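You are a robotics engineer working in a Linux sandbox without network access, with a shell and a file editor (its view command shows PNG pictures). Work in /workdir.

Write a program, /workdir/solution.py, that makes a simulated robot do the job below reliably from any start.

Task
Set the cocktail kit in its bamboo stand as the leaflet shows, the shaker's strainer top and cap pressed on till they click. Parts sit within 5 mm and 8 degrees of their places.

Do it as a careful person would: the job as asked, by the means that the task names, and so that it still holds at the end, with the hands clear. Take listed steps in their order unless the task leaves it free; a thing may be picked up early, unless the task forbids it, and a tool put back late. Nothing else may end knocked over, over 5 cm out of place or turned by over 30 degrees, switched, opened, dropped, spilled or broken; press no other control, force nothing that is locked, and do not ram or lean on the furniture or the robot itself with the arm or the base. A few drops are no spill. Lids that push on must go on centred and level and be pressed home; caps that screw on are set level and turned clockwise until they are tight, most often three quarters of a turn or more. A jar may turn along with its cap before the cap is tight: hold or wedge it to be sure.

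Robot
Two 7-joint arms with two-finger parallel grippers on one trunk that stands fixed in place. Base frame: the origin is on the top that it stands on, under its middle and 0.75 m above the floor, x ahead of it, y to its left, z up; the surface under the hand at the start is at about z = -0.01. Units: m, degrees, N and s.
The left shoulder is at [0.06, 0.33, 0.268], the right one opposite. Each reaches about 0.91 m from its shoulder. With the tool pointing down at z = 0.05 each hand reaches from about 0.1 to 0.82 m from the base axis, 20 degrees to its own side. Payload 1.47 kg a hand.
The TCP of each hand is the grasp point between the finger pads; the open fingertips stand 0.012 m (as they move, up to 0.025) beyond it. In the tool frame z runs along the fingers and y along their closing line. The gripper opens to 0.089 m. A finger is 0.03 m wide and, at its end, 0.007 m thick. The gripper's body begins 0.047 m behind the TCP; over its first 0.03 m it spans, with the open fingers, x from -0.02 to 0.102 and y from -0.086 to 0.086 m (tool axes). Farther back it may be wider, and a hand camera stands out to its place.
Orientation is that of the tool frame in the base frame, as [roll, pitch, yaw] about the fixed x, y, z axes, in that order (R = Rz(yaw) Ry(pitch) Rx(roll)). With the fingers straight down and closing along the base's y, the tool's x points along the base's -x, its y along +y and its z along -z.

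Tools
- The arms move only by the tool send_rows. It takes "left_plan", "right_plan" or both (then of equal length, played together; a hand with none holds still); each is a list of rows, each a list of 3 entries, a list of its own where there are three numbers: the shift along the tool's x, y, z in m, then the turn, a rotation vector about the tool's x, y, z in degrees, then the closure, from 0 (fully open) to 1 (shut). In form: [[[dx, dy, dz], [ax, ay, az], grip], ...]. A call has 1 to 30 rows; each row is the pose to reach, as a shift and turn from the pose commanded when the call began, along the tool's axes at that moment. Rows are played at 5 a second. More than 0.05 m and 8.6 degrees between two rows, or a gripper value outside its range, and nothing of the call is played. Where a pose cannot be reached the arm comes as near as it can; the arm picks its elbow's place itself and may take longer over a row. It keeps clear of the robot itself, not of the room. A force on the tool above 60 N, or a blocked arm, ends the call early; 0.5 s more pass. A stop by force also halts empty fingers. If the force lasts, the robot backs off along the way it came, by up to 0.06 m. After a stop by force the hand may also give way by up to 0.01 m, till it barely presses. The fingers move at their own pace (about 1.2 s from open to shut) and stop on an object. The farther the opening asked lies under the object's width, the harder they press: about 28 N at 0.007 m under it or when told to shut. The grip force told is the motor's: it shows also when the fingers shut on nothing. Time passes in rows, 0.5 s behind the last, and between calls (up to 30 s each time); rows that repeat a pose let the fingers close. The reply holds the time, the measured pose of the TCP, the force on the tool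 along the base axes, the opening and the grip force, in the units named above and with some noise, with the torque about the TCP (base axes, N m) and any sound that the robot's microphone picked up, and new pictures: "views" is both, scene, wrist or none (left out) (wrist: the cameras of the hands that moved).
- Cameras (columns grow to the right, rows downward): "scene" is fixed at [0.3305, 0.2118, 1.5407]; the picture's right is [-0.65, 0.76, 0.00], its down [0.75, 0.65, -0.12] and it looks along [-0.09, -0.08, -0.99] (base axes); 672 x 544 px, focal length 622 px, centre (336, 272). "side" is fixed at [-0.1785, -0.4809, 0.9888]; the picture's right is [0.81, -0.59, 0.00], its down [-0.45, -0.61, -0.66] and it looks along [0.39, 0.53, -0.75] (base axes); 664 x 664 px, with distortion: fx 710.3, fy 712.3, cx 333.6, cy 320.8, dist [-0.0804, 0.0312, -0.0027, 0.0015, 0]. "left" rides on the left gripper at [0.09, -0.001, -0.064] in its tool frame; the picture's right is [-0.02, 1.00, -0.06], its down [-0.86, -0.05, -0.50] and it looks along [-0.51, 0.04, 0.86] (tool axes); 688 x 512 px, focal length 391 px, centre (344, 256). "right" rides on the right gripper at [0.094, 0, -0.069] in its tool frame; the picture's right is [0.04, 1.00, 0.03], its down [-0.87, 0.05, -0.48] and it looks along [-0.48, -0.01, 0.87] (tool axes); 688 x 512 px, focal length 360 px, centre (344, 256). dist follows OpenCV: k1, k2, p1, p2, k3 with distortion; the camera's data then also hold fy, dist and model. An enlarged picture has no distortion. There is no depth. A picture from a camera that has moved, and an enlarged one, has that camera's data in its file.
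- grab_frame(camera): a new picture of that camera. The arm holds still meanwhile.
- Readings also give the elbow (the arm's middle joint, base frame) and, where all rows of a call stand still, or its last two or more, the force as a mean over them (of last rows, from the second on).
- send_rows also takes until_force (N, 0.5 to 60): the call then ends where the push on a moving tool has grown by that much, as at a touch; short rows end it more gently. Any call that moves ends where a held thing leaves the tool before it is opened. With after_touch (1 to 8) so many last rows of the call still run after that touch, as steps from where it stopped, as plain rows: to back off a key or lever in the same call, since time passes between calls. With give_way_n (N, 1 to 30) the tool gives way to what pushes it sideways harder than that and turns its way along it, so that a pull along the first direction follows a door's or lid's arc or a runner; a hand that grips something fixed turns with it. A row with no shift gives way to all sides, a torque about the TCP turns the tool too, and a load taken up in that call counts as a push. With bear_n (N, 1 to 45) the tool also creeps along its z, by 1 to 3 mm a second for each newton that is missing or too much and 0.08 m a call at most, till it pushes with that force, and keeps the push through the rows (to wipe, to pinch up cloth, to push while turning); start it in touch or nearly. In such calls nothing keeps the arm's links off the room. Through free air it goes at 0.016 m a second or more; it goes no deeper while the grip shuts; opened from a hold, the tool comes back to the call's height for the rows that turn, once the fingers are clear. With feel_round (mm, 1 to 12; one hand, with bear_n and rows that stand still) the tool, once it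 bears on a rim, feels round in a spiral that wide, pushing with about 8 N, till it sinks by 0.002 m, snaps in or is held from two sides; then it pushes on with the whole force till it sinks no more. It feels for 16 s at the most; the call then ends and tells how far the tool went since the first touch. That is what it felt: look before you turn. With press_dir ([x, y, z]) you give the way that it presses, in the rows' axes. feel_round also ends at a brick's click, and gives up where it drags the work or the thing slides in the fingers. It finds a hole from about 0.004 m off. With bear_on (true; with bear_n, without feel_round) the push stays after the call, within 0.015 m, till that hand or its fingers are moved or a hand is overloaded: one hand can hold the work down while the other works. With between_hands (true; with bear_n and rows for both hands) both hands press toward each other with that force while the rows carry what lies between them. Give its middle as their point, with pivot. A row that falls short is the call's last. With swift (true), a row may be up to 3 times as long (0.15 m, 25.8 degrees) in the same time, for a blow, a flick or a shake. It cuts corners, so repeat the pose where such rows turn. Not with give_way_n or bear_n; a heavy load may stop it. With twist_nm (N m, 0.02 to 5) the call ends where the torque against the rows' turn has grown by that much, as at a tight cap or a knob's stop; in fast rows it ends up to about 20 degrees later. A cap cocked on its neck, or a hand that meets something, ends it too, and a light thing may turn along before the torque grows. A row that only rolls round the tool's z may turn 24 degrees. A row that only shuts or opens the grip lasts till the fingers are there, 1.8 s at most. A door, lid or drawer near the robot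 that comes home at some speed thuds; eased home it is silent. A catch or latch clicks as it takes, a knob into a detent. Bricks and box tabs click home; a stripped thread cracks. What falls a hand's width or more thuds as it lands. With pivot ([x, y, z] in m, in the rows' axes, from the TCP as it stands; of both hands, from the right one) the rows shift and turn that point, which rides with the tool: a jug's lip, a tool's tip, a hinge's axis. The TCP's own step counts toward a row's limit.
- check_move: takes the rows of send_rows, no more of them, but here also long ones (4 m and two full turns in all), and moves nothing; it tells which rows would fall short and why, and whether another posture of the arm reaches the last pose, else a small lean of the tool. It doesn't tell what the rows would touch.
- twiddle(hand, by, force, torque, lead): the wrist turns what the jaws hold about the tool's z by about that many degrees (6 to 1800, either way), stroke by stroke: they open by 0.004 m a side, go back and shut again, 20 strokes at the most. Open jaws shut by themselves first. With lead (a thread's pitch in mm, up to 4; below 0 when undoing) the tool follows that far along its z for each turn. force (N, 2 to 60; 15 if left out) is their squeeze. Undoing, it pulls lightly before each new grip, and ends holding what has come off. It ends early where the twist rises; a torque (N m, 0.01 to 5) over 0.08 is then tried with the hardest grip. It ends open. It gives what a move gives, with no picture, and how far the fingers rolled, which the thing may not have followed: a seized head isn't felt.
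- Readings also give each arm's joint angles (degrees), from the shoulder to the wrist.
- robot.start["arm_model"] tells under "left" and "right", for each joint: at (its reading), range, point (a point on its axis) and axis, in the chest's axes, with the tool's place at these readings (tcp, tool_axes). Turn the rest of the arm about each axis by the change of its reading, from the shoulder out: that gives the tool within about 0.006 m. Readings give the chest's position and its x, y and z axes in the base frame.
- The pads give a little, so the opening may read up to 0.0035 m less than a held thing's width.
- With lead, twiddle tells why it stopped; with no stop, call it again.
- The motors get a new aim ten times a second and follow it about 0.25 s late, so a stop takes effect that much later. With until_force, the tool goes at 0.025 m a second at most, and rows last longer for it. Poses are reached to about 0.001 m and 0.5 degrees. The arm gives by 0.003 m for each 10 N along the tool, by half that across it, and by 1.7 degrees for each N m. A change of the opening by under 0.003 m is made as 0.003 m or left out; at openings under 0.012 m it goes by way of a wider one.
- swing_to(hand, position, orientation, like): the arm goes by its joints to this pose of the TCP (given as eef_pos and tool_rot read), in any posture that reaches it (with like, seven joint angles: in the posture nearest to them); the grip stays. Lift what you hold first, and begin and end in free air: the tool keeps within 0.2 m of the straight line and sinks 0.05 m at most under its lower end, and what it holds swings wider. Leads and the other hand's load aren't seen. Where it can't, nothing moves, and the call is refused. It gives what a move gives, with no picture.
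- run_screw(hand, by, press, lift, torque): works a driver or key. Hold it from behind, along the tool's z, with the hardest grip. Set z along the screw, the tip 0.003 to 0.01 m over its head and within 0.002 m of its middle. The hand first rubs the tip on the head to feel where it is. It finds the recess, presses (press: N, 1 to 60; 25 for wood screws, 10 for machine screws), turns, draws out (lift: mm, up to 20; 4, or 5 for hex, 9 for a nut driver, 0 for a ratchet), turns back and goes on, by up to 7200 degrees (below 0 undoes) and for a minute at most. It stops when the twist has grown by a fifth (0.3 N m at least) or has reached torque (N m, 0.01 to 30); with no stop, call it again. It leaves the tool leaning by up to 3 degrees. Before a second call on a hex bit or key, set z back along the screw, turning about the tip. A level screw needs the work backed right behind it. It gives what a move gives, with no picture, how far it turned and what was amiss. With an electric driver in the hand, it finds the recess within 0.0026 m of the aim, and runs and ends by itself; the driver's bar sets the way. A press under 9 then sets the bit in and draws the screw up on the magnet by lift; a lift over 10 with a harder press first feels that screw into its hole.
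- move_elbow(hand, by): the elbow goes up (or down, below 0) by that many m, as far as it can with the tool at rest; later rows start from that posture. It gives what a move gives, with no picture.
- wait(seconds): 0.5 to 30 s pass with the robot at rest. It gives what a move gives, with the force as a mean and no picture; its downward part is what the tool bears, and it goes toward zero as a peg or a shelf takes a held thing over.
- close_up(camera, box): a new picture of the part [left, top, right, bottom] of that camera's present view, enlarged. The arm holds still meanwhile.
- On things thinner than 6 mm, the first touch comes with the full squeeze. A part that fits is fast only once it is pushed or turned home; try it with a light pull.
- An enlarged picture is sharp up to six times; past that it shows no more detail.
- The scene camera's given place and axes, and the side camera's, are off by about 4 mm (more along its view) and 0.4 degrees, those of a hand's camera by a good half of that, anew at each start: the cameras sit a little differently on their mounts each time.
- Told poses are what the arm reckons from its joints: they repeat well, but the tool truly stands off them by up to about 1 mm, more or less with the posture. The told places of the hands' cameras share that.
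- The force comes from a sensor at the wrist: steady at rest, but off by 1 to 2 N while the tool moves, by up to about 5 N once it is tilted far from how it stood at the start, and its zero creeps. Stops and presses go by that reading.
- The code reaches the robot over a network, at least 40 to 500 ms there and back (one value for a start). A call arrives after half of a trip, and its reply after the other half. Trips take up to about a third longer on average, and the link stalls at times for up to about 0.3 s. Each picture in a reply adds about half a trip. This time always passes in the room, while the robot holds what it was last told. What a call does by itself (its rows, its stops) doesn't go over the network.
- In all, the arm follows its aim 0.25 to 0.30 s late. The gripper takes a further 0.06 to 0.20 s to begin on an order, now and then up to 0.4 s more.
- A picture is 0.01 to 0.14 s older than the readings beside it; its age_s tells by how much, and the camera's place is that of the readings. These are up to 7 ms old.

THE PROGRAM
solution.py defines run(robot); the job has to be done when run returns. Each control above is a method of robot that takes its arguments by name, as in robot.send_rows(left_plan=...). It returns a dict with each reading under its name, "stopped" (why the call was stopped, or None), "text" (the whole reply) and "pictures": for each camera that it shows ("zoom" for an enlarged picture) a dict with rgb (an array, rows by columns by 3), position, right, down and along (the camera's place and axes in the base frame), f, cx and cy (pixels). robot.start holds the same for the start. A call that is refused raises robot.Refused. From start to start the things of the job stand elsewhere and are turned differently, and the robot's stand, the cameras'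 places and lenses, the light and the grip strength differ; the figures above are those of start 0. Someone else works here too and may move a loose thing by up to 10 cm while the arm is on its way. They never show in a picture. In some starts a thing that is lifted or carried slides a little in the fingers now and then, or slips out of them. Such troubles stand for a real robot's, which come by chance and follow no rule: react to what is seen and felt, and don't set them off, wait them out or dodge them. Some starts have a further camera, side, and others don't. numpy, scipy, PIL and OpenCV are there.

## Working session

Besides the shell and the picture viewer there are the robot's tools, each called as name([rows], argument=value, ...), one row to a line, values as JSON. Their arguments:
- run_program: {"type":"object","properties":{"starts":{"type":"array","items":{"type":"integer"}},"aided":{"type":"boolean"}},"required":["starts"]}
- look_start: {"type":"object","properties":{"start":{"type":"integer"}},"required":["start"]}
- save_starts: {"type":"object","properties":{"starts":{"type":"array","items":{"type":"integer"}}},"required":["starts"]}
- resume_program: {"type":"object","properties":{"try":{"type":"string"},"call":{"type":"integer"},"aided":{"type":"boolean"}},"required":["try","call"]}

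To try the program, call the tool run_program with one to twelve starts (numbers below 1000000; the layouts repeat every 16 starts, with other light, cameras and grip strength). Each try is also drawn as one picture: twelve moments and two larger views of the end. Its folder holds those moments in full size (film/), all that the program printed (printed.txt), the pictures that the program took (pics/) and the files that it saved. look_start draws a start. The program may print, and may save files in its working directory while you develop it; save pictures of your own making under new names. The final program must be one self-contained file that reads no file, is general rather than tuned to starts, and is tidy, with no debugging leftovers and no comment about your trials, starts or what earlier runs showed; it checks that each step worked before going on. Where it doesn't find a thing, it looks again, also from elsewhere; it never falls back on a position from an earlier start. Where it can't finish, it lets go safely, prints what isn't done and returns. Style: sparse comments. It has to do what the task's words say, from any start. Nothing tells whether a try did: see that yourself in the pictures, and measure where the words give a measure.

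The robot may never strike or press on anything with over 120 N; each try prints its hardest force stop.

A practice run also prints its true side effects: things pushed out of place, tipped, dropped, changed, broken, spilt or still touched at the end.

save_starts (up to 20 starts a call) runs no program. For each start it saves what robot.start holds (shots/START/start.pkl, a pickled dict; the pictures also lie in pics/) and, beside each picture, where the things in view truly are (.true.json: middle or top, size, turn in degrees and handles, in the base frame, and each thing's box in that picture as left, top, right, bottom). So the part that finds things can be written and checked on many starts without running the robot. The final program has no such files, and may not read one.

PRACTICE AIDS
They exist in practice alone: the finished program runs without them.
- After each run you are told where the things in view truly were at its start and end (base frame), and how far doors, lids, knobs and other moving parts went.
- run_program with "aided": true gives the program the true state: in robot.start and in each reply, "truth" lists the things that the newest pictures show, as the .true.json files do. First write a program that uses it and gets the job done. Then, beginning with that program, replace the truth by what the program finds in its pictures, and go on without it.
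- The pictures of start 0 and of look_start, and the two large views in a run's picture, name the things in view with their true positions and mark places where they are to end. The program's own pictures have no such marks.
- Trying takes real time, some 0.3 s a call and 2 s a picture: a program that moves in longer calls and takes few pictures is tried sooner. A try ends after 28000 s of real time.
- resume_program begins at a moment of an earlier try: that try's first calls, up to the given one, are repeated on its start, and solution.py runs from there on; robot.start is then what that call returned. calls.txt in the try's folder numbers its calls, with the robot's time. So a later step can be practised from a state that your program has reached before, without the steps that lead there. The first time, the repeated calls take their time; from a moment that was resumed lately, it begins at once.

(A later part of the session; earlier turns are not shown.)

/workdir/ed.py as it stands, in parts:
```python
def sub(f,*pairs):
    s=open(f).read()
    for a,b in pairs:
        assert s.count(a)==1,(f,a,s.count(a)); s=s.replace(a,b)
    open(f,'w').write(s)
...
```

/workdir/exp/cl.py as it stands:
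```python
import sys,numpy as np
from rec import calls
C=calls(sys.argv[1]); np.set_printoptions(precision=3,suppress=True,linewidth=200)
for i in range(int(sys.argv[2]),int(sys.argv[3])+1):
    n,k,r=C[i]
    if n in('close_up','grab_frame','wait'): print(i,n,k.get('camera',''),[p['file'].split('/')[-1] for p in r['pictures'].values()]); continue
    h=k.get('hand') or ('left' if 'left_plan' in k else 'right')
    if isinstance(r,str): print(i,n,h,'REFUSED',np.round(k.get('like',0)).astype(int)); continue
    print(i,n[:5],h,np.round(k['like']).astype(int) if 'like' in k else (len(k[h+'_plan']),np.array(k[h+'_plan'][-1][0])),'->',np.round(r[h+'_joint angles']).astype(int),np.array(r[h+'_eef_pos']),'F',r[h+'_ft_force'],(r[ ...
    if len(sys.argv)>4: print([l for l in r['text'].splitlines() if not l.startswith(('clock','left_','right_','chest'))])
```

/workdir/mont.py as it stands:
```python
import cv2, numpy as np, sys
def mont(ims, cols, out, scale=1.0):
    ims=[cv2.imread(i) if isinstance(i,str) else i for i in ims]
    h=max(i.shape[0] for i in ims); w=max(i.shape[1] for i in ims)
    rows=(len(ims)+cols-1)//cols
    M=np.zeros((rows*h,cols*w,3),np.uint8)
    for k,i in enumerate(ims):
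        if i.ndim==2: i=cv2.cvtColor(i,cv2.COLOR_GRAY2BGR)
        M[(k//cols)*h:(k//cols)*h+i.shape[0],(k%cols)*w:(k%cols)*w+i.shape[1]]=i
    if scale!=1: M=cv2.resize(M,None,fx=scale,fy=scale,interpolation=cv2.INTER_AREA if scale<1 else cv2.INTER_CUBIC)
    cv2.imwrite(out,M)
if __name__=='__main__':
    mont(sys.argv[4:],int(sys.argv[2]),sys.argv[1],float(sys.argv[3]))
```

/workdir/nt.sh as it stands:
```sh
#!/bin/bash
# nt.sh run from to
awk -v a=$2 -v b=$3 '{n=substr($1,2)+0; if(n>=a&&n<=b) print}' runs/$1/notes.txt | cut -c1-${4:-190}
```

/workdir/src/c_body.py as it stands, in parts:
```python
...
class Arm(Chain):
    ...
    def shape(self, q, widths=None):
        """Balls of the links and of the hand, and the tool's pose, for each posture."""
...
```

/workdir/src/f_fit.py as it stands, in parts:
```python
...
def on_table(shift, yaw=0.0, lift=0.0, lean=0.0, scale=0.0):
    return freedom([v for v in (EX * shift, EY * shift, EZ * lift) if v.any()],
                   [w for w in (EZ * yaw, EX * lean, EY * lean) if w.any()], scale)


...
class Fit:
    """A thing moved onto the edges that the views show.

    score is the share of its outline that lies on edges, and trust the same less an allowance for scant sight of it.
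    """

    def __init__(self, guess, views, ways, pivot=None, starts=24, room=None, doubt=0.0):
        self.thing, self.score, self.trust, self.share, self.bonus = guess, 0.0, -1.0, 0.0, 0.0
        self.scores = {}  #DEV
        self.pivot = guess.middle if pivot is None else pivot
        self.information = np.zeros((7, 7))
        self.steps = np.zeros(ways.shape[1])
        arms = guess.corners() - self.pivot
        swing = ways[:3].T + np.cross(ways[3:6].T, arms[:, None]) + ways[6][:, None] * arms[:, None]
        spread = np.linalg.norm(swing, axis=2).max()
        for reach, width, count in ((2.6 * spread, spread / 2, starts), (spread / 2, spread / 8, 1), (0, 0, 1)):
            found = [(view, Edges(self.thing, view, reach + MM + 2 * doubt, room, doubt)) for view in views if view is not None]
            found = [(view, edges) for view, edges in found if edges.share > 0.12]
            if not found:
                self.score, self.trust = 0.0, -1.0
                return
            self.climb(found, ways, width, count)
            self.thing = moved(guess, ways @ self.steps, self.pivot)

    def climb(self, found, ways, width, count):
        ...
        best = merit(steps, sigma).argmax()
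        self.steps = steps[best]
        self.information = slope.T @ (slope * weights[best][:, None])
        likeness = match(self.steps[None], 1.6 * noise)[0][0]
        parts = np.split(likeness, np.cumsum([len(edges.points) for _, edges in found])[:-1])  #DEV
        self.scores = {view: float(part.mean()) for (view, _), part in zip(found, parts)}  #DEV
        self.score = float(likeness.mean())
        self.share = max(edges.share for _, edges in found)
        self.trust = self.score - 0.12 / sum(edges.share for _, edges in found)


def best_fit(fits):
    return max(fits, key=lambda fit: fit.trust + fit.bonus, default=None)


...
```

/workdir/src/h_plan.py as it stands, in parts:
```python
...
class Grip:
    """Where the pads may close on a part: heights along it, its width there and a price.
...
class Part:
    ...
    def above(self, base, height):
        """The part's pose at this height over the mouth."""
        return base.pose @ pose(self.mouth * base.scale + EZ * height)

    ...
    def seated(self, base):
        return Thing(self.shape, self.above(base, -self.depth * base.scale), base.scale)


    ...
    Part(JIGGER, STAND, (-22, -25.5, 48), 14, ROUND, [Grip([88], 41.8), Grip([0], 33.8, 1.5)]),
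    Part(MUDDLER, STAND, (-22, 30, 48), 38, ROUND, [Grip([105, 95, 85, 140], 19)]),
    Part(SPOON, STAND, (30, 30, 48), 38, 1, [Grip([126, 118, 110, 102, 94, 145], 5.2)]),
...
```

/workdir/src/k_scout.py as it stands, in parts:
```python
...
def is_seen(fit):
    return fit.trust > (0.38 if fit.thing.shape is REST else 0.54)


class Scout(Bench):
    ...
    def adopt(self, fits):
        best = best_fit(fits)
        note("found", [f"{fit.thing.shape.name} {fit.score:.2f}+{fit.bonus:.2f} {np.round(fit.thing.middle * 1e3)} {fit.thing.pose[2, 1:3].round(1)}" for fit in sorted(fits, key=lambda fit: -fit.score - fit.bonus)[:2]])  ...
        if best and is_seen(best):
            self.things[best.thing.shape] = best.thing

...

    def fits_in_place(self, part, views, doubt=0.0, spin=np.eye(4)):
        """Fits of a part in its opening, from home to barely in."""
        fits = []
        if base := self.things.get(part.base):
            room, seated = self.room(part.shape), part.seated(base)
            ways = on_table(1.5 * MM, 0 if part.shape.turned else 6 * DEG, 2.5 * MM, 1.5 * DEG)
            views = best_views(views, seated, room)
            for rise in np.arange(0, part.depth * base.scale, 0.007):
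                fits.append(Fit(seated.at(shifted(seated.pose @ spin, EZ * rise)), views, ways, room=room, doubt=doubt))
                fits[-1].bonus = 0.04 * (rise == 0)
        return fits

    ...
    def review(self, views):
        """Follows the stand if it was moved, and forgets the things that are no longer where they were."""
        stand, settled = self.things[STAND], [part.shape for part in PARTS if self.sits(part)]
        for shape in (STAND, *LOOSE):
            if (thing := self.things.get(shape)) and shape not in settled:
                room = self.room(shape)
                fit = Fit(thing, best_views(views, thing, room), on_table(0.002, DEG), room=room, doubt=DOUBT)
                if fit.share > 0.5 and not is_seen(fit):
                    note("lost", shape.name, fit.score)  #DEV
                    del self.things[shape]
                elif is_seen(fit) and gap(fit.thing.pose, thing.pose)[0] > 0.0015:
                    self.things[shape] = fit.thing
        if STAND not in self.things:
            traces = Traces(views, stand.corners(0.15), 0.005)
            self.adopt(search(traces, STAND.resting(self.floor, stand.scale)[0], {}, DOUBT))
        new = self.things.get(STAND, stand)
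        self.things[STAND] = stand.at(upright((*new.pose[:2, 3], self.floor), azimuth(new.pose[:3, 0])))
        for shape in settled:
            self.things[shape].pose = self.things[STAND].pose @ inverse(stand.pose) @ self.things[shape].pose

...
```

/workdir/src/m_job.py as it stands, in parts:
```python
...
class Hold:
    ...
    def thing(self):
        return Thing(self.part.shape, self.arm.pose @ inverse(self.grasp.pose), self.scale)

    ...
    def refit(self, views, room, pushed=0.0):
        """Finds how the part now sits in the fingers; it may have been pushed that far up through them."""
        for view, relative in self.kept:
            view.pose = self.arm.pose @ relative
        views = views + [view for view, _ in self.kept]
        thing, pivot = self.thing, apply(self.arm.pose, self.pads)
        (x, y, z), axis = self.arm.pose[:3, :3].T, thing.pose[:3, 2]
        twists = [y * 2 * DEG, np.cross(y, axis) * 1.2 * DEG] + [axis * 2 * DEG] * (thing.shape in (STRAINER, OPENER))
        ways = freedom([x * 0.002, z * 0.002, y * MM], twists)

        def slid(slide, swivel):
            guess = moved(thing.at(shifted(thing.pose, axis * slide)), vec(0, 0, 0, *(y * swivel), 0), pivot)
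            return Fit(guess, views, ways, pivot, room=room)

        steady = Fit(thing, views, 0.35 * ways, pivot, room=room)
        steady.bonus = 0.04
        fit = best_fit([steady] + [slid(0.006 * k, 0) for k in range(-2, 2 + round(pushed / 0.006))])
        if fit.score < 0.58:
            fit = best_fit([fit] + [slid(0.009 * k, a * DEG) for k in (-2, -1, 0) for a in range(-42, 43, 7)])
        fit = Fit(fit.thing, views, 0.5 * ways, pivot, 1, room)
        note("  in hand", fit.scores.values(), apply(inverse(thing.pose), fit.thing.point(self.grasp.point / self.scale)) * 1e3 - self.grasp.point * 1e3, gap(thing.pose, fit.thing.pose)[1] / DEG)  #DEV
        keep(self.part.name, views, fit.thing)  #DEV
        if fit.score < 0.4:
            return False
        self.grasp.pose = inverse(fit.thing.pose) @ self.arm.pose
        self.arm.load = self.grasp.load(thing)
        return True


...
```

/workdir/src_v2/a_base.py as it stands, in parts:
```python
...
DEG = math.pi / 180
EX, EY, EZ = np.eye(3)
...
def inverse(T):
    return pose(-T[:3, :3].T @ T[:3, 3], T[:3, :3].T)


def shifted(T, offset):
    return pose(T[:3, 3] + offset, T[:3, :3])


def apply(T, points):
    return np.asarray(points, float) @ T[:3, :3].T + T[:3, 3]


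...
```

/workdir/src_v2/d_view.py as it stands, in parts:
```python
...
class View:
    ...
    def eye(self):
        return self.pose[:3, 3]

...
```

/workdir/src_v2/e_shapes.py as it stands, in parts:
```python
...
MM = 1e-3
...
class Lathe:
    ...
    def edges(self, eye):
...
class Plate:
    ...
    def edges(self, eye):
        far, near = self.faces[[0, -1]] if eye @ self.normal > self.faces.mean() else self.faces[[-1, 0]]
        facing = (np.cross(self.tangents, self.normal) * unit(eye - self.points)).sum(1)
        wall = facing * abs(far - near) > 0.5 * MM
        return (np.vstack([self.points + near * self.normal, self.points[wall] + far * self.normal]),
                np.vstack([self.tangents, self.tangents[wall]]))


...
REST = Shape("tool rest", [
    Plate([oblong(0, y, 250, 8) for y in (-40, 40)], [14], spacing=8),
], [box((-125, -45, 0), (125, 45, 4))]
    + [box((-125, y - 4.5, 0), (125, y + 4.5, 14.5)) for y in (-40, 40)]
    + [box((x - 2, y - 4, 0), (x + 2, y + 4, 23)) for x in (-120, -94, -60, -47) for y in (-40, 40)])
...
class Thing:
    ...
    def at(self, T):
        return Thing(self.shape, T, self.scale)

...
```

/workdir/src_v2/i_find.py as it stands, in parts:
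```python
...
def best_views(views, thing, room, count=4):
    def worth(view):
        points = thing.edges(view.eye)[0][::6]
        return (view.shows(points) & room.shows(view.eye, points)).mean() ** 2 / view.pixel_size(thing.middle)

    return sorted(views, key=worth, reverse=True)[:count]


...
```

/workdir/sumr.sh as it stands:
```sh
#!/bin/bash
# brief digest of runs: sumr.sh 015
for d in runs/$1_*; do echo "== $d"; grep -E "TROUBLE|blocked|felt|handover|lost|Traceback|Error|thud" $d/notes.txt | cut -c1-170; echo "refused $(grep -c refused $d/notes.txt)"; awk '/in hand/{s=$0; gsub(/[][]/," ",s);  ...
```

run_program(starts=[110,111,112,113,114,115])

```text
start 110: the program ran to its end; ended at 639 s after 348 calls; force stops 0; side effects: none; picture: runs/016_start110/film.png
truly, at the start (base frame, m): bamboo stand middle [0.501, -0.043, 0.019], turned 30.0 degrees; shaker tin middle [0.819, -0.293, 0.05], turned 25.0 degrees; copper jigger middle [0.432, -0.313, 0.04], turned -56.0 degrees; muddler middle [0.38, 0.084, 0.018], turned 167.0 degrees; bar spoon middle [0.322, 0.084, 0.011], turned 167.0 degrees; cocktail strainer middle [0.244, 0.11, 0.015], turned 175.0 degrees; flat bottle opener middle [0.152, 0.121, 0.009], turned 175.0 degrees; strainer top middle [0.596, -0.237, 0.021], turned -140.0 degrees; shaker cap middle [0.535, -0.397, 0.006], turned 8.0 degrees; tool rest middle [0.268, 0.097, 0.005], turned 167.0 degrees; leaflet middle [0.426, -0.556, 0.116], turned 142.0 degrees
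truly, at the end (base frame, m): bamboo stand middle [0.501, -0.043, 0.019], turned 30.0 degrees; shaker tin middle [0.412, -0.093, 0.069], turned -170.0 degrees; copper jigger middle [0.494, -0.078, 0.077], turned -26.0 degrees; muddler middle [0.464, -0.027, 0.101], turned -166.0 degrees; bar spoon middle [0.512, 0.002, 0.118], turned 30.0 degrees; cocktail strainer middle [0.578, 0.03, 0.089], turned 30.0 degrees; flat bottle opener middle [0.582, -0.027, 0.095], turned 30.0 degrees; strainer top middle [0.412, -0.093, 0.145], turned -160.0 degrees; shaker cap middle [0.412, -0.093, 0.171], turned 38.0 degrees
The kit is set.

start 111: the program ran to its end; ended at 750 s after 453 calls; force stops 0; side effects: none; picture: runs/016_start111/film.png
truly, at the start (base frame, m): bamboo stand middle [0.233, 0.161, 0.015], turned 3.0 degrees; shaker tin middle [0.274, -0.141, 0.045], turned 32.0 degrees; copper jigger middle [0.437, 0.082, 0.036], turned -163.0 degrees; muddler middle [0.472, -0.075, 0.015], turned -111.0 degrees; bar spoon middle [0.465, -0.131, 0.008], turned -111.0 degrees; cocktail strainer middle [0.437, -0.201, 0.012], turned -111.0 degrees; flat bottle opener middle [0.415, -0.285, 0.006], turned -103.0 degrees; strainer top middle [0.441, 0.389, 0.017], turned 46.0 degrees; shaker cap middle [0.285, 0.322, 0.003], turned -138.0 degrees; leaflet middle [0.626, 0.281, 0.117], turned -96.0 degrees; tool rest middle [0.445, -0.182, 0.002], turned -111.0 degrees
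truly, at the end (base frame, m): bamboo stand middle [0.233, 0.161, 0.015], turned 3.0 degrees; shaker tin middle [0.132, 0.158, 0.064], turned -52.0 degrees; copper jigger middle [0.211, 0.133, 0.072], turned -115.0 degrees; muddler middle [0.209, 0.191, 0.095], turned 145.0 degrees; bar spoon middle [0.262, 0.195, 0.112], turned 3.0 degrees; cocktail strainer middle [0.332, 0.19, 0.084], turned 3.0 degrees; flat bottle opener middle [0.31, 0.137, 0.09], turned 3.0 degrees; strainer top middle [0.132, 0.158, 0.138], turned -20.0 degrees; shaker cap middle [0.132, 0.158, 0.163], turned -156.0 degrees
The shaker tin: it is not where it was.
The muddler: the fingers did not close on it.
The bottle opener: it is not where it was.
The kit is set.

start 112: the program ran to its end; ended at 603 s after 358 calls; force stops 0; side effects: none; picture: runs/016_start112/film.png
truly, at the start (base frame, m): bamboo stand middle [0.273, 0.075, 0.014], turned -85.0 degrees; shaker tin middle [0.45, -0.045, 0.042], turned 96.0 degrees; copper jigger middle [0.144, 0.208, 0.033], turned 58.0 degrees; muddler middle [0.297, -0.181, 0.013], turned -81.0 degrees; bar spoon middle [0.314, -0.229, 0.006], turned -81.0 degrees; cocktail strainer middle [0.316, -0.298, 0.01], turned -86.0 degrees; flat bottle opener middle [0.347, -0.391, 0.005], turned -63.0 degrees; strainer top middle [0.263, 0.396, 0.016], turned 72.0 degrees; shaker cap middle [0.418, 0.231, 0.002], turned 168.0 degrees; tool rest middle [0.324, -0.28, 0.001], turned -81.0 degrees; leaflet middle [0.555, 0.395, 0.127], turned -83.0 degrees
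truly, at the end (base frame, m): bamboo stand middle [0.273, 0.075, 0.014], turned -85.0 degrees; shaker tin middle [0.264, 0.167, 0.059], turned 148.0 degrees; copper jigger middle [0.246, 0.093, 0.067], turned -5.0 degrees; muddler middle [0.301, 0.099, 0.088], turned 81.0 degrees; bar spoon middle [0.302, 0.048, 0.104], turned -84.0 degrees; cocktail strainer middle [0.304, -0.017, 0.078], turned -85.0 degrees; flat bottle opener middle [0.252, 0.002, 0.083], turned -84.0 degrees; strainer top middle [0.264, 0.167, 0.129], turned 57.0 degrees; shaker cap middle [0.264, 0.167, 0.152], turned 133.0 degrees
The kit is set.

start 113: the program ran to its end; ended at 627 s after 378 calls; force stops 0; side effects: none; picture: runs/016_start113/film.png
truly, at the start (base frame, m): bamboo stand middle [0.453, 0.006, 0.017], turned 160.0 degrees; shaker tin middle [0.29, 0.135, 0.046], turned 104.0 degrees; copper jigger middle [0.29, 0.41, 0.038], turned 129.0 degrees; muddler middle [0.307, -0.161, 0.017], turned -96.0 degrees; bar spoon middle [0.314, -0.217, 0.01], turned -96.0 degrees; cocktail strainer middle [0.304, -0.289, 0.014], turned -96.0 degrees; flat bottle opener middle [0.293, -0.376, 0.009], turned -87.0 degrees; strainer top middle [0.136, 0.062, 0.02], turned 36.0 degrees; shaker cap middle [0.298, 0.231, 0.005], turned 42.0 degrees; tool rest middle [0.307, -0.269, 0.005], turned -96.0 degrees; leaflet middle [0.568, 0.448, 0.127], turned -96.0 degrees
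truly, at the end (base frame, m): bamboo stand middle [0.453, 0.006, 0.017], turned 160.0 degrees; shaker tin middle [0.544, -0.028, 0.065], turned 62.0 degrees; copper jigger middle [0.484, 0.023, 0.072], turned -161.0 degrees; muddler middle [0.464, -0.031, 0.095], turned -117.0 degrees; bar spoon middle [0.417, -0.012, 0.111], turned 159.0 degrees; cocktail strainer middle [0.354, 0.016, 0.084], turned 163.0 degrees; flat bottle opener middle [0.395, 0.056, 0.09], turned 159.0 degrees; strainer top middle [0.544, -0.028, 0.136], turned -28.0 degrees; shaker cap middle [0.544, -0.028, 0.16], turned 0.0 degrees
The kit is set.

start 114: the program ran to its end; ended at 528 s after 336 calls; force stops 0; side effects: none; picture: runs/016_start114/film.png
truly, at the start (base frame, m): bamboo stand middle [0.242, 0.102, 0.02], turned -4.0 degrees; shaker tin middle [0.262, -0.084, 0.046], turned -52.0 degrees; copper jigger middle [0.222, 0.399, 0.038], turned -90.0 degrees; muddler middle [0.433, -0.184, 0.019], turned -84.0 degrees; bar spoon middle [0.449, -0.231, 0.013], turned -84.0 degrees; cocktail strainer middle [0.458, -0.289, 0.016], turned -87.0 degrees; flat bottle opener middle [0.473, -0.381, 0.012], turned -90.0 degrees; strainer top middle [0.206, 0.283, 0.021], turned 108.0 degrees; shaker cap middle [0.287, 0.293, 0.008], turned -2.0 degrees; leaflet middle [0.58, 0.261, 0.132], turned -84.0 degrees; tool rest middle [0.454, -0.279, 0.008], turned -84.0 degrees
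truly, at the end (base frame, m): bamboo stand middle [0.242, 0.102, 0.02], turned -4.0 degrees; shaker tin middle [0.155, 0.108, 0.063], turned -100.0 degrees; copper jigger middle [0.22, 0.08, 0.07], turned -26.0 degrees; muddler middle [0.224, 0.131, 0.091], turned 94.0 degrees; bar spoon middle [0.274, 0.125, 0.105], turned -3.0 degrees; cocktail strainer middle [0.332, 0.117, 0.08], turned -4.0 degrees; flat bottle opener middle [0.308, 0.071, 0.086], turned -3.0 degrees; strainer top middle [0.155, 0.108, 0.129], turned 104.0 degrees; shaker cap middle [0.155, 0.108, 0.151], turned 85.0 degrees
The kit is set.

start 115: the program ran to its end; ended at 688 s after 410 calls; force stops 0; side effects: none; picture: runs/016_start115/film.png
truly, at the start (base frame, m): bamboo stand middle [0.416, -0.028, 0.023], turned -153.0 degrees; shaker tin middle [0.463, -0.229, 0.051], turned 92.0 degrees; copper jigger middle [0.554, -0.142, 0.042], turned 40.0 degrees; muddler middle [0.258, 0.034, 0.022], turned 98.0 degrees; bar spoon middle [0.238, 0.082, 0.016], turned 98.0 degrees; cocktail strainer middle [0.221, 0.158, 0.019], turned 97.0 degrees; flat bottle opener middle [0.215, 0.236, 0.014], turned 103.0 degrees; strainer top middle [0.205, -0.146, 0.025], turned -142.0 degrees; shaker cap middle [0.346, -0.321, 0.011], turned -109.0 degrees; tool rest middle [0.232, 0.132, 0.011], turned 98.0 degrees; leaflet middle [0.324, -0.575, 0.142], turned 134.0 degrees
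truly, at the end (base frame, m): bamboo stand middle [0.416, -0.028, 0.023], turned -153.0 degrees; shaker tin middle [0.498, 0.014, 0.068], turned 122.0 degrees; copper jigger middle [0.423, 0.003, 0.075], turned 135.0 degrees; muddler middle [0.448, -0.043, 0.097], turned 34.0 degrees; bar spoon middle [0.402, -0.064, 0.112], turned -153.0 degrees; cocktail strainer middle [0.345, -0.09, 0.086], turned -153.0 degrees; flat bottle opener middle [0.342, -0.038, 0.092], turned -152.0 degrees; strainer top middle [0.498, 0.014, 0.136], turned -25.0 degrees; shaker cap middle [0.498, 0.014, 0.159], turned 6.0 degrees
The shaker tin: it is not where it was.
The bar spoon: found no way to take the bar spoon to its place.
The kit is set.
```

```bash
cd /workdir; rm -rf src_v3; cp -r src src_v3; ./sumr.sh 016
```

```text
== runs/016_start110
refused 1
== runs/016_start111
[74 123] TROUBLE shaker tin it is not where it was
[247 411] TROUBLE muddler the fingers did not close on it
[380 633] TROUBLE bottle opener it is not where it was
refused 0
[325 542]   in hand [0.6  0.72] [ -0.21   1.58 -17.16] 1.523
== runs/016_start112
[315 524]   blocked [-0.2   0.17  0.25]
[316 541]   felt [-3.24 -0.1  -0.17] [-0.8 -0.1  6. ]
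[327 554]   blocked [0.37 0.73 0.28]
[328 562]   felt [ -0.81   0.31 -37.03] [-0.4  0.3  0.3]
refused 0
[205 339]   in hand [0.76 0.77] [ 0.01  3.53 -0.64] 0.06365
== runs/016_start113
[173 279]   blocked [-0.36 -0.03 -0.15]
[174 283]   felt [ -0.77  -1.53 -14.37] [0.  0.1 0.7]
refused 2
[285 463]   in hand [0.24] [  0.76 -12.5  -13.26] 41.77
[298 478]   in hand [0.36] [-0.81 -5.85 -6.46] 41.82
[317 529]   in hand [0.79] [-0.08  2.37 -5.89] 2.144
== runs/016_start114
[307 489]   blocked [0.2  0.25 0.1 ]
[308 494]   felt [ -0.63   0.7  -35.36] [-0.8 -0.1  0.6]
[336 528] lost tool rest 0.4311
refused 0
[201 318]   in hand [0.68 0.81] [ 0.39  0.49 -3.85] 0.4022
== runs/016_start115
[53 99] TROUBLE shaker tin it is not where it was
[74 128] lost bar spoon 0.5579
[248 402] TROUBLE bar spoon found no way to take the bar spoon to its place
[379 634]   blocked [-0.47 -0.44  0.04]
[380 641]   felt [  0.05  -0.2  -36.83] [ 0.3 -0.8  0.5]
refused 0
[159 263]   in hand [0.75 0.72] [-1.38 -0.31 -3.87] 1.447
```

```bash
cd /workdir && ./nt.sh 016_start111 238 275 170; echo; ./nt.sh 016_start113 268 325 150; echo; ./nt.sh 016_start115 74 75 200;  ./nt.sh 016_start115 246 272 200; ls runs/016_start113/k28* runs/016_start113/k29* runs/016_start111/k24*
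```

```text
[238 394]   anchor left 0.9116 0.3828 [-0.23  0.56 -0.41 -0.88 -0.51  0.02]
[239 394]   anchor right 0.8278 0.4922 [-0.52 -0.99  0.88  0.09  0.18  0.57]
[239 394]   check [0.78 0.77] [  0.41  -0.34 -13.65] 0.1782 
[239 394] direct 2.134
[239 394] take muddler right h147 w20.0 a60+ pad(-8,6) None
[243 404]   before grasp right 0.736 0.8963 [-0.68 -0.02 -0.33]
[245 406]   before grasp right 0.6887 0.7652 [ 0.14 -0.09 -0.16]
[247 411]   width 0.0304 0.01997
[247 411] TROUBLE muddler the fingers did not close on it
[269 443] found ['muddler 0.84+0.04 [471. -75.  15.] [-1.  0.]', 'muddler 0.49+0.00 [477. -77.   4.] [-1.  0.]']
[269 443] direct 2.527
[269 443] take muddler left h89 w20.0 a75+ pad(-1,12) None
[273 455]   before grasp left 0.7636 1 [ 0.08 -0.57  0.53]
[275 457]   before grasp left 0.7565 0.8296 [-0.05 -0.01  0.5 ]

[269 438] refused
[275 452]   anchor right 0.961 0.1875 [-0.82 -0.48 -0.56  0.31 -0.21 -0.22]
[276 452]   anchor scene 0.7628 0.1797 [ 0.08 -0.13  0.17 -0.02  0.07 -0.31]
[276 452]   in hand [0.85] [-0.42 -0.14 -0.42] 0.5784
[276 452]   at [-0.62 -0.32 79.76] 0.4487
[278 455]   anchor right 0.902 0.2383 [-0.36 -0.3  -0.33  0.18  0.   -0.01]
[279 455]   anchor scene 0 0 [0. 0. 0. 0. 0. 0.]
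[280 455]   anchor side 0.8106 0.1758 [-0.03  0.11 -0.17 -0.19  0.   -0.01]
[280 455]   in hand [0.96] [ 0.16 -0.03 -0.36] 0.08144
[280 455]   at [ 0.57 -0.21  7.69] 0.2578
[282 463]     ! send_rows stopped in row 16 (right hand): the force on the tool changed by as much as was asked; the commanded pose now  
[282 463]   sunk [ -0.04  -0.72 -37.69] [0.1 0.1 0.7]
[283 463]   anchor right 0.8591 0.3008 [-0.66 -0.29 -0.16  0.03 -0.25 -0.13]
[284 463]   anchor scene 0 0 [0. 0. 0. 0. 0. 0.]
[285 463]   anchor side 0.7832 0.3438 [ 0.06  0.2  -0.03 -0.48  0.25 -0.05]
[285 463]   in hand [0.24] [  0.76 -12.5  -13.26] 41.77
[288 467]   anchor right 0.9623 0.1641 [-0.65 -0.24 -0.57  0.28 -0.17 -0.14]
[289 467]   anchor scene 0.8399 0.2617 [ 0.21 -0.03 -0.01 -0.12  0.09 -0.1 ]
[289 467]   in hand [0.87] [-0.5  -0.13  0.84] 0.1251
[289 467]   at [-0.12 -1.17 80.9 ] 0.1568
[291 470]   anchor right 0.8988 0.2383 [-0.39 -0.22 -0.36  0.21  0.04  0.02]
[292 470]   anchor scene 0 0 [0. 0. 0. 0. 0. 0.]
[293 470]   anchor side 0.8231 0.1719 [-0.03  0.14 -0.18 -0.22  0.04  0.02]
[293 470]   in hand [0.92] [ 0.53 -0.09 -0.27] 0.2858
[293 470]   at [ 1.18 -0.09  7.96] 0.1853
[295 478]     ! send_rows stopped in row 16 (right hand): the force on the tool changed by as much as was asked; the commanded pose now  
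[295 478]   sunk [ -0.1   -0.32 -37.35] [ 0.3 -0.1  0.6]
[296 478]   anchor right 0.8515 0.3008 [-0.62 -0.35 -0.16  0.07 -0.45 -0.13]
[297 478]   anchor scene 0 0 [0. 0. 0. 0. 0. 0.]
[298 478]   anchor side 0.769 0.3438 [ 0.01  0.09 -0.1  -0.55  0.25 -0.09]
[298 478]   in hand [0.36] [-0.81 -5.85 -6.46] 41.82
[309 518]   anchor left 0.9395 0.707 [ 0.77  0.51  0.73 -0.53 -0.45  0.53]
[310 518]   anchor right 0.9645 0.1523 [-0.54 -0.34 -0.63  0.23 -0.14 -0.14]
[310 518]   in hand [0.64 0.81] [ 0.    0.87 -0.16] 1.977
[310 518]   at [-0.07  0.21 80.41] 2.031
[312 521]   anchor left 0.9258 0.6719 [ 0.98  0.43  0.7  -0.35 -0.47  0.55]
[313 521]   anchor right 0.8996 0.2461 [-0.44 -0.28 -0.14  0.21  0.01 -0.02]
[313 521]   in hand [0.68 0.87] [ 0.19  0.4  -0.44] 1.752
[313 521]   at [0.61 0.39 7.63] 1.842
[315 529]     ! send_rows stopped in row 16 (right hand): the force on the tool changed by as much as was asked; the commanded pose now  
[315 529]   sunk [  0.02   0.6  -38.27] [ 0.3 -0.1  0.2]
[316 529]   anchor left 0.8911 0.4375 [ 0.91  0.62  0.69 -0.46 -0.32  0.33]
[317 529]   anchor right 0.8935 0.3203 [-0.32 -0.54 -0.09  0.04 -0.19 -0.26]
[317 529]   in hand [0.79] [-0.08  2.37 -5.89] 2.144
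[317 529]   at [ -0.05   3.48 -44.75] 2.216
[321 534]   anchor left 0.8826 0.707 [ 0.94  0.62  0.73 -0.38 -0.49  0.49]
[322 534]   anchor right 0.9042 0.4648 [-0.55 -0.45 -0.45  0.    0.02  0.1 ]
[322 534]   check [0.69 0.79] [  0.04   3.36 -36.73] 0.4935 
[322 534] direct 2.676
[322 534] take bottle opener right h91 w38.6 a30+ pad(-7,9) None

[74 128] lost bar spoon 0.5579
[74 128] found ['shaker tin 0.83+0.04 [ 445. -181.   50.] [0. 1.]', 'shaker tin 0.35+0.00 [ 451. -179.   52.] [ 0. -1.]']
[74 128] found ['bar spoon 0.60+0.00 [ 311. -416.    7.] [-1.  0.]', 'bar spoon 0.56+0.04 [ 324. -426.   11.] [-1.  0.]']
[74 128] direct 0.9893
[74 128] take shaker tin right h102 w57.4 a0+ pad(0,18) None
[247 402]   anchor left 0.9054 0.4648 [ 0.36 -0.42  0.71 -0.07 -0.12 -0.01]
[248 402]   anchor right 0.9059 0.5352 [-0.54 -0.18 -0.21  0.24  0.52 -0.05]
[248 402]   check [0.69 0.83] [ -0.21  -0.75 -37.48] 0.0711 
[248 402] direct inf
[248 402] TROUBLE bar spoon found no way to take the bar spoon to its place
[256 418] found ['bar spoon 0.55+0.04 [ 384. -477.   14.] [-1.  0.]', 'bar spoon 0.54+0.04 [ 347. -440.   14.] [-1.  0.]']
runs/016_start111/k243_028_muddler.jpg
runs/016_start111/k245_029_muddler.jpg
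runs/016_start113/k280_041_strainer.jpg
runs/016_start113/k285_042_strainer.jpg
runs/016_start113/k289_043_strainer.jpg
runs/016_start113/k293_044_strainer.jpg
runs/016_start113/k298_045_strainer.jpg
```

```bash
cd /workdir && ./py exp/cl.py 016_start111 244 249 t | cut -c1-200; ./py exp/cl.py 016_start115 249 256 | cut -c1-100;  python3 mont.py v/a.png 2 0.7 runs/016_start111/k243_028_muddler.jpg runs/016_start111/k245_029_muddler.jpg runs/016_start113/k285_042_strainer.jpg runs/016_start113/k317*  runs/016_start113/k313* runs/016_start113/k322*; ls runs/016_start115/k*again*
```

```text
244 send_ right (3, array([-0.03 , -0.   ,  0.063])) -> [  11   42    9   84   13   78 -146] [ 0.541 -0.101  0.069] F [-0.2, -0.4, 0.0] 
["right joints allow a turn about the tool's z of: [340.0, -70.0]"]
245 close_up right ['282_zoom.png']
246 send_ right (12, array([-0.  , -0.  ,  0.04])) -> [  12   42    9   90   14   72 -146] [ 0.522 -0.094  0.034] F [-0.2, -0.3, 0.4] 
["right joints allow a turn about the tool's z of: [350.0, -70.0]"]
247 send_ right (2, array([0., 0., 0.])) -> [  12   42    9   90   14   72 -146] [ 0.522 -0.094  0.035] F [-0.5, -0.3, 1.0] 
["right joints allow a turn about the tool's z of: [350.0, -70.0]"]
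248 send_ right (2, array([0., 0., 0.])) -> [  12   42    9   90   14   72 -146] [ 0.522 -0.094  0.035] F [-0.2, -0.4, 0.3] 
["right joints allow a turn about the tool's z of: [350.0, -70.0]"]
249 send_ right (2, array([0., 0., 0.])) -> [  12   42    9   90   14   72 -146] [ 0.522 -0.094  0.035] F [-0.4, -0.3, 0.3] 
["right joints allow a turn about the tool's z of: [350.0, -70.0]"]
249 wait  []
250 swing right [-20  -6  -4  95  29 102  -9] -> [-18  -6  -5  95  28 102 -10] [ 0.464 -0.373  0.424
251 swing right [-50 -35   0  80   0 115 -60] -> [-49 -35   0  80   0 115 -60] [ 0.2   -0.497  0.629
252 swing left [ 34  -8  25 109 -38  79 -57] -> [ 34  -8  25 109 -38  79 -57] [0.406 0.015 0.384] F 
253 swing left [ -8 -22  12  94 -19  97 -58] -> [ -7 -22  12  94 -19  97 -58] [0.424 0.368 0.522] F 
254 swing left [-50 -35   0  80   0 115 -60] -> [-49 -35   0  80   0 115 -60] [0.2   0.496 0.63 ] F 
255 close_up scene ['290_zoom.png']
256 close_up side ['291_zoom.png']
runs/016_start115/k074_003_again.jpg
runs/016_start115/k256_034_again.jpg
```

View /workdir/v/a.png

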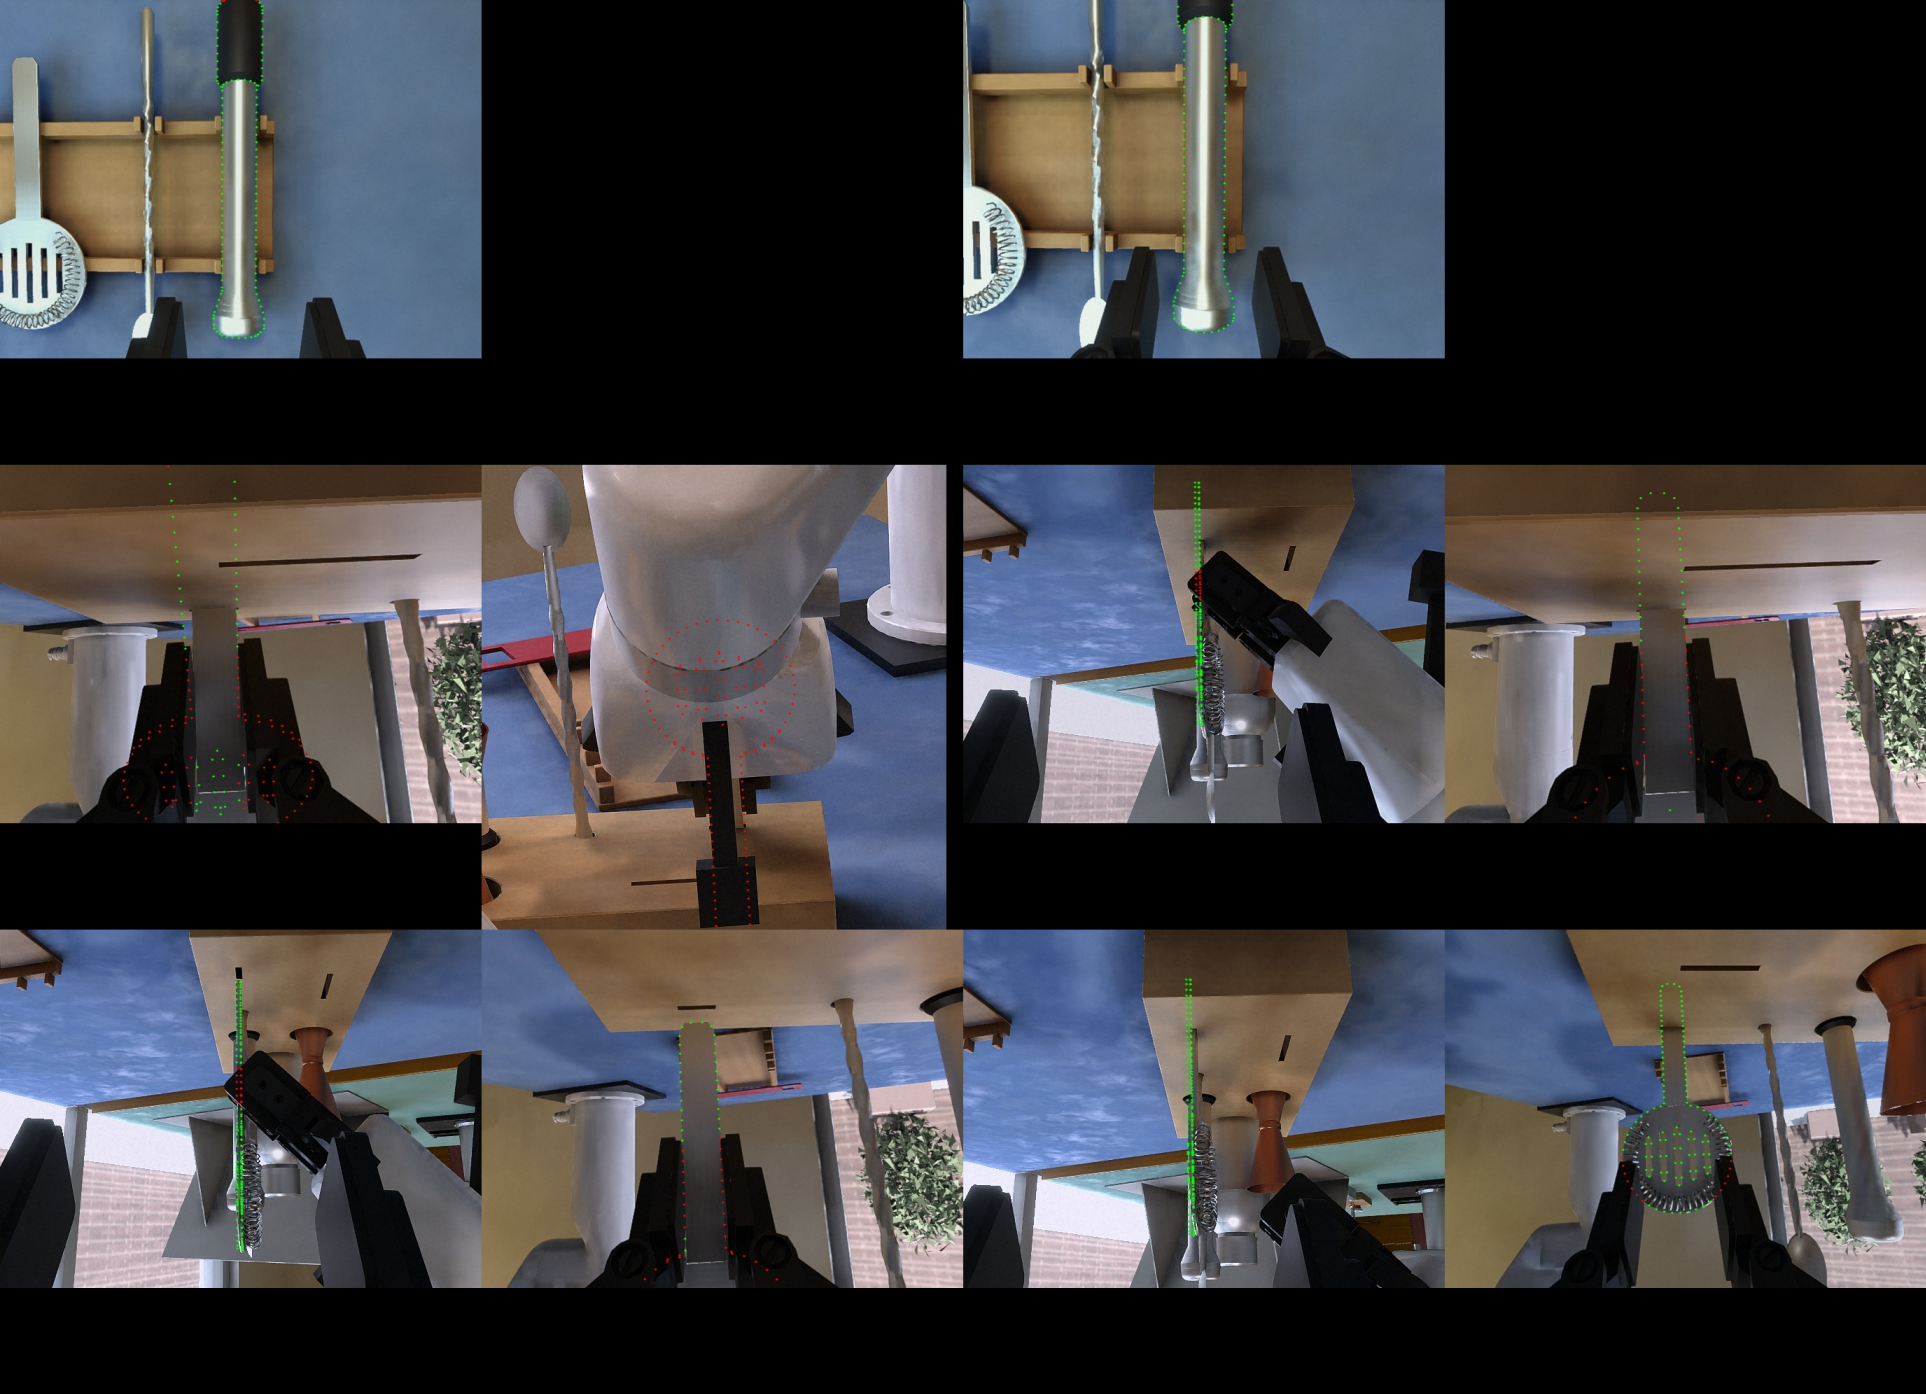

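```bash
cd /workdir && cat > /tmp/e6.py <<'EOF'
from ed import *
sub('src/h_plan.py',('Grip([105, 95, 85, 140], 19)','Grip([105, 95, 85, 128], 19)'))
sub('src/f_fit.py',
('''    score is the share of its outline that lies on edges, and trust the same less an allowance for scant sight of it.
''','''    score is the share of its outline that lies on edges; trust also weighs its weakest third and how much was in sight.
'''),
('''        self.trust = self.score - 0.12 / sum(edges.share for _, edges in found)
''','''        heights = apply(inverse(self.thing.pose), points)[:, 2] / (self.thing.shape.length * self.thing.scale)
        thirds = np.digitize(heights, (1 / 3, 2 / 3))
        weakest = ((np.bincount(thirds, likeness, 3) + 10 * self.score) / (np.bincount(thirds, None, 3) + 10)).min()
        self.trust = (self.score + weakest) / 2 - 0.12 / sum(edges.share for _, edges in found)
'''))
sub('src/m_job.py',
('''        steady.bonus = 0.04
        fit = best_fit([steady] + [slid(0.006 * k, 0) for k in range(-2, 2 + round(pushed / 0.006))])
        if fit.score < 0.58:
            fit = best_fit([fit] + [slid(0.009 * k, a * DEG) for k in (-2, -1, 0) for a in range(-42, 43, 7)])
''','''        if pushed and not steady.share:
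            return True
        steady.bonus = 0.04
        fit = best_fit([steady] + [slid(0.006 * k, 0) for k in range(-2, 2 + round(pushed / 0.006))])
        if fit.score < 0.58:
            swivelled = [slid(0.009 * k, a * DEG) for k in (-2, -1, 0) for a in range(-42, 43, 7)]
            fit = best_fit([fit] + [each for each in swivelled if each.score > 0.55])
'''))
sub('src/k_scout.py',
('''            ways = on_table(1.5 * MM, 0 if part.shape.turned else 6 * DEG, 2.5 * MM, 1.5 * DEG)
            views = best_views(views, seated, room)
''','''            ways = on_table(MM, 0 if part.shape.turned else 6 * DEG, 2.5 * MM, 1.5 * DEG)
            views, mouth = best_views(views, seated, room), part.above(base, 0)[:3, 3]
'''),
('''                fits.append(Fit(seated.at(shifted(seated.pose @ spin, EZ * rise)), views, ways, room=room, doubt=doubt))
''','''                fits.append(Fit(seated.at(shifted(seated.pose, EZ * rise)), views, ways, mouth, room=room, doubt=doubt))
'''),
('doubt=0.0, spin=np.eye(4))','doubt=0.0)'),
('''                if fit.share > 0.5 and not is_seen(fit):''','''                if fit.share > 0.5 and fit.score < (0.3 if shape is REST else 0.45):'''),
('''{fit.score:.2f}+{fit.bonus:.2f}''','''{fit.score:.2f}/{fit.trust:.2f}+{fit.bonus:.2f}'''),
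('key=lambda fit: -fit.score - fit.bonus','key=lambda fit: -fit.trust - fit.bonus'))
EOF
./py /tmp/e6.py; sed -i 's/f\.score/f.trust/g' exp/t10.py
(./py exp/t10.py 16 17 18 19 20 21 22 23 > v/t10a.txt 2>&1 &  ./py exp/t10.py 24 25 26 27 28 29 30 31 > v/t10b.txt 2>&1; wait); cat v/t10a.txt v/t10b.txt | sed 's/\.[0-9]*\///g'
```

```text
16 stan .69 ------- | leaf .62 .21 | cal 0.4 tin .70 ------- | top .72 ------- | jigg .83 ------- | stra .86 ------- | open .83 ------- | mudd .72 ------- | spoo .71 .45 | rest .52 .51 | cap .79 ------- | 9
17 stan .90 ------- | leaf .78 .28 | cal 1.1 tin .71 ------- | top .75 ------- | jigg .83 ------- | stra .76 ------- | open .84 ------- | mudd .75 ------- | spoo .70 ------- | rest .49 .47 | cap .71 ------- | 8
18 stan .79 ------- | leaf .61 .27 | cal 0.7 tin .69 ------- | top .75 ------- | jigg .82 ------- | stra .76 ------- | open .82 ------- | mudd .73 ------- | spoo .64 .43 | rest .55 .53 | cap .62 ------- | 8
19 stan .78 ------- | leaf .70 .42 | cal 1.1 tin .73 ------- | top .74 ------- | jigg .84 ------- | stra .90 ------- | open .88 ------- | mudd .79 ------- | spoo .65 .40 | rest .57 .54 | cap .69 ------- | 12
20 stan .93 ------- | leaf .81 .49 | cal 1.0 tin .72 ------- | top .76 ------- | jigg .74 ------- | stra .77 ------- | open .80 ------- | mudd .69 .18 | spoo .70 ------- | rest ------- .38 BAD12/90| cap .77 ------- | 9
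21 stan .92 ------- | leaf .76 .42 | cal 0.7 tin .66 ------- | top .68 ------- | jigg .68 ------- | stra .89 ------- | open .84 ------- | mudd .66 ------- | spoo .65 ------- | rest .60 .57 | cap .62 ------- | 9
22 stan .81 ------- | leaf .71 .32 | cal 0.3 tin .52 ------- | top .70 ------- | jigg .72 ------- | stra .77 ------- | open .79 ------- | mudd .62 ------- | spoo .78 .40 | rest .49 .47 | cap .58 ------- | 9
23 stan .87 ------- | leaf .82 .50 | cal 0.6 tin .65 ------- | top .78 ------- | jigg .77 ------- | stra .80 ------- | open .78 ------- | mudd .59 ------- | spoo .79 ------- | rest .47 .48 BAD15/0| cap .70 ------- | 8
24 stan .93 ------- | leaf .72 .60 | cal 0.8 tin .70 ------- | top .72 ------- | jigg .76 ------- | stra .76 ------- | open .83 ------- | mudd .67 ------- | spoo .71 .37 | rest .53 .52 | cap .73 ------- | 8
25 stan .80 ------- | leaf .75 .30 | cal 1.5 tin .66 ------- | top .74 ------- | jigg .71 ------- | stra .84 ------- | open .82 ------- | mudd .76 ------- | spoo .76 .46 | rest ------- .51 BAD8/0| cap .63 .37 | 9
26 stan .76 ------- | leaf .76 .32 | cal 1.3 tin .62 ------- | top .65 ------- | jigg .61 ------- | stra .87 ------- | open .80 ------- | mudd .72 ------- | spoo .74 .44 | rest .52 .52 BAD35/0| cap .71 .41 | 10
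27 stan .87 ------- | leaf .85 .43 | cal 0.9 tin .64 ------- | top .77 ------- | jigg .81 ------- | stra .79 ------- | open .82 ------- | mudd .68 ------- | spoo .67 .49 | rest .53 .55 BAD17/179| cap .67 ------- | 9
28 stan .69 ------- | leaf .64 .22 | cal 0.9 tin .63 ------- | top .70 ------- | jigg .80 ------- | stra .84 ------- | open .84 ------- | mudd .63 ------- | spoo .69 ------- | rest .49 .50 BAD13/0| cap .65 ------- | 8
29 stan .83 ------- | leaf .76 .48 | cal 1.0 tin .67 ------- | top .69 ------- | jigg .61 ------- | stra .88 ------- | open .85 ------- | mudd .69 ------- | spoo .75 ------- | rest .55 .50 | cap .68 ------- | 9
30 stan .92 .35 | leaf .73 .25 | cal 1.2 tin .65 ------- | top .73 ------- | jigg .73 ------- | stra .88 ------- | open .84 ------- | mudd .77 ------- | spoo .70 ------- | rest .57 .56 | cap .71 ------- | 13
31 stan .93 ------- | leaf .81 .31 | cal 0.5 tin .55 ------- | top .61 ------- | jigg .74 ------- | stra .82 ------- | open .82 ------- | mudd .70 ------- | spoo .58 .39 | rest .49 .47 | cap .60 ------- | 9
```

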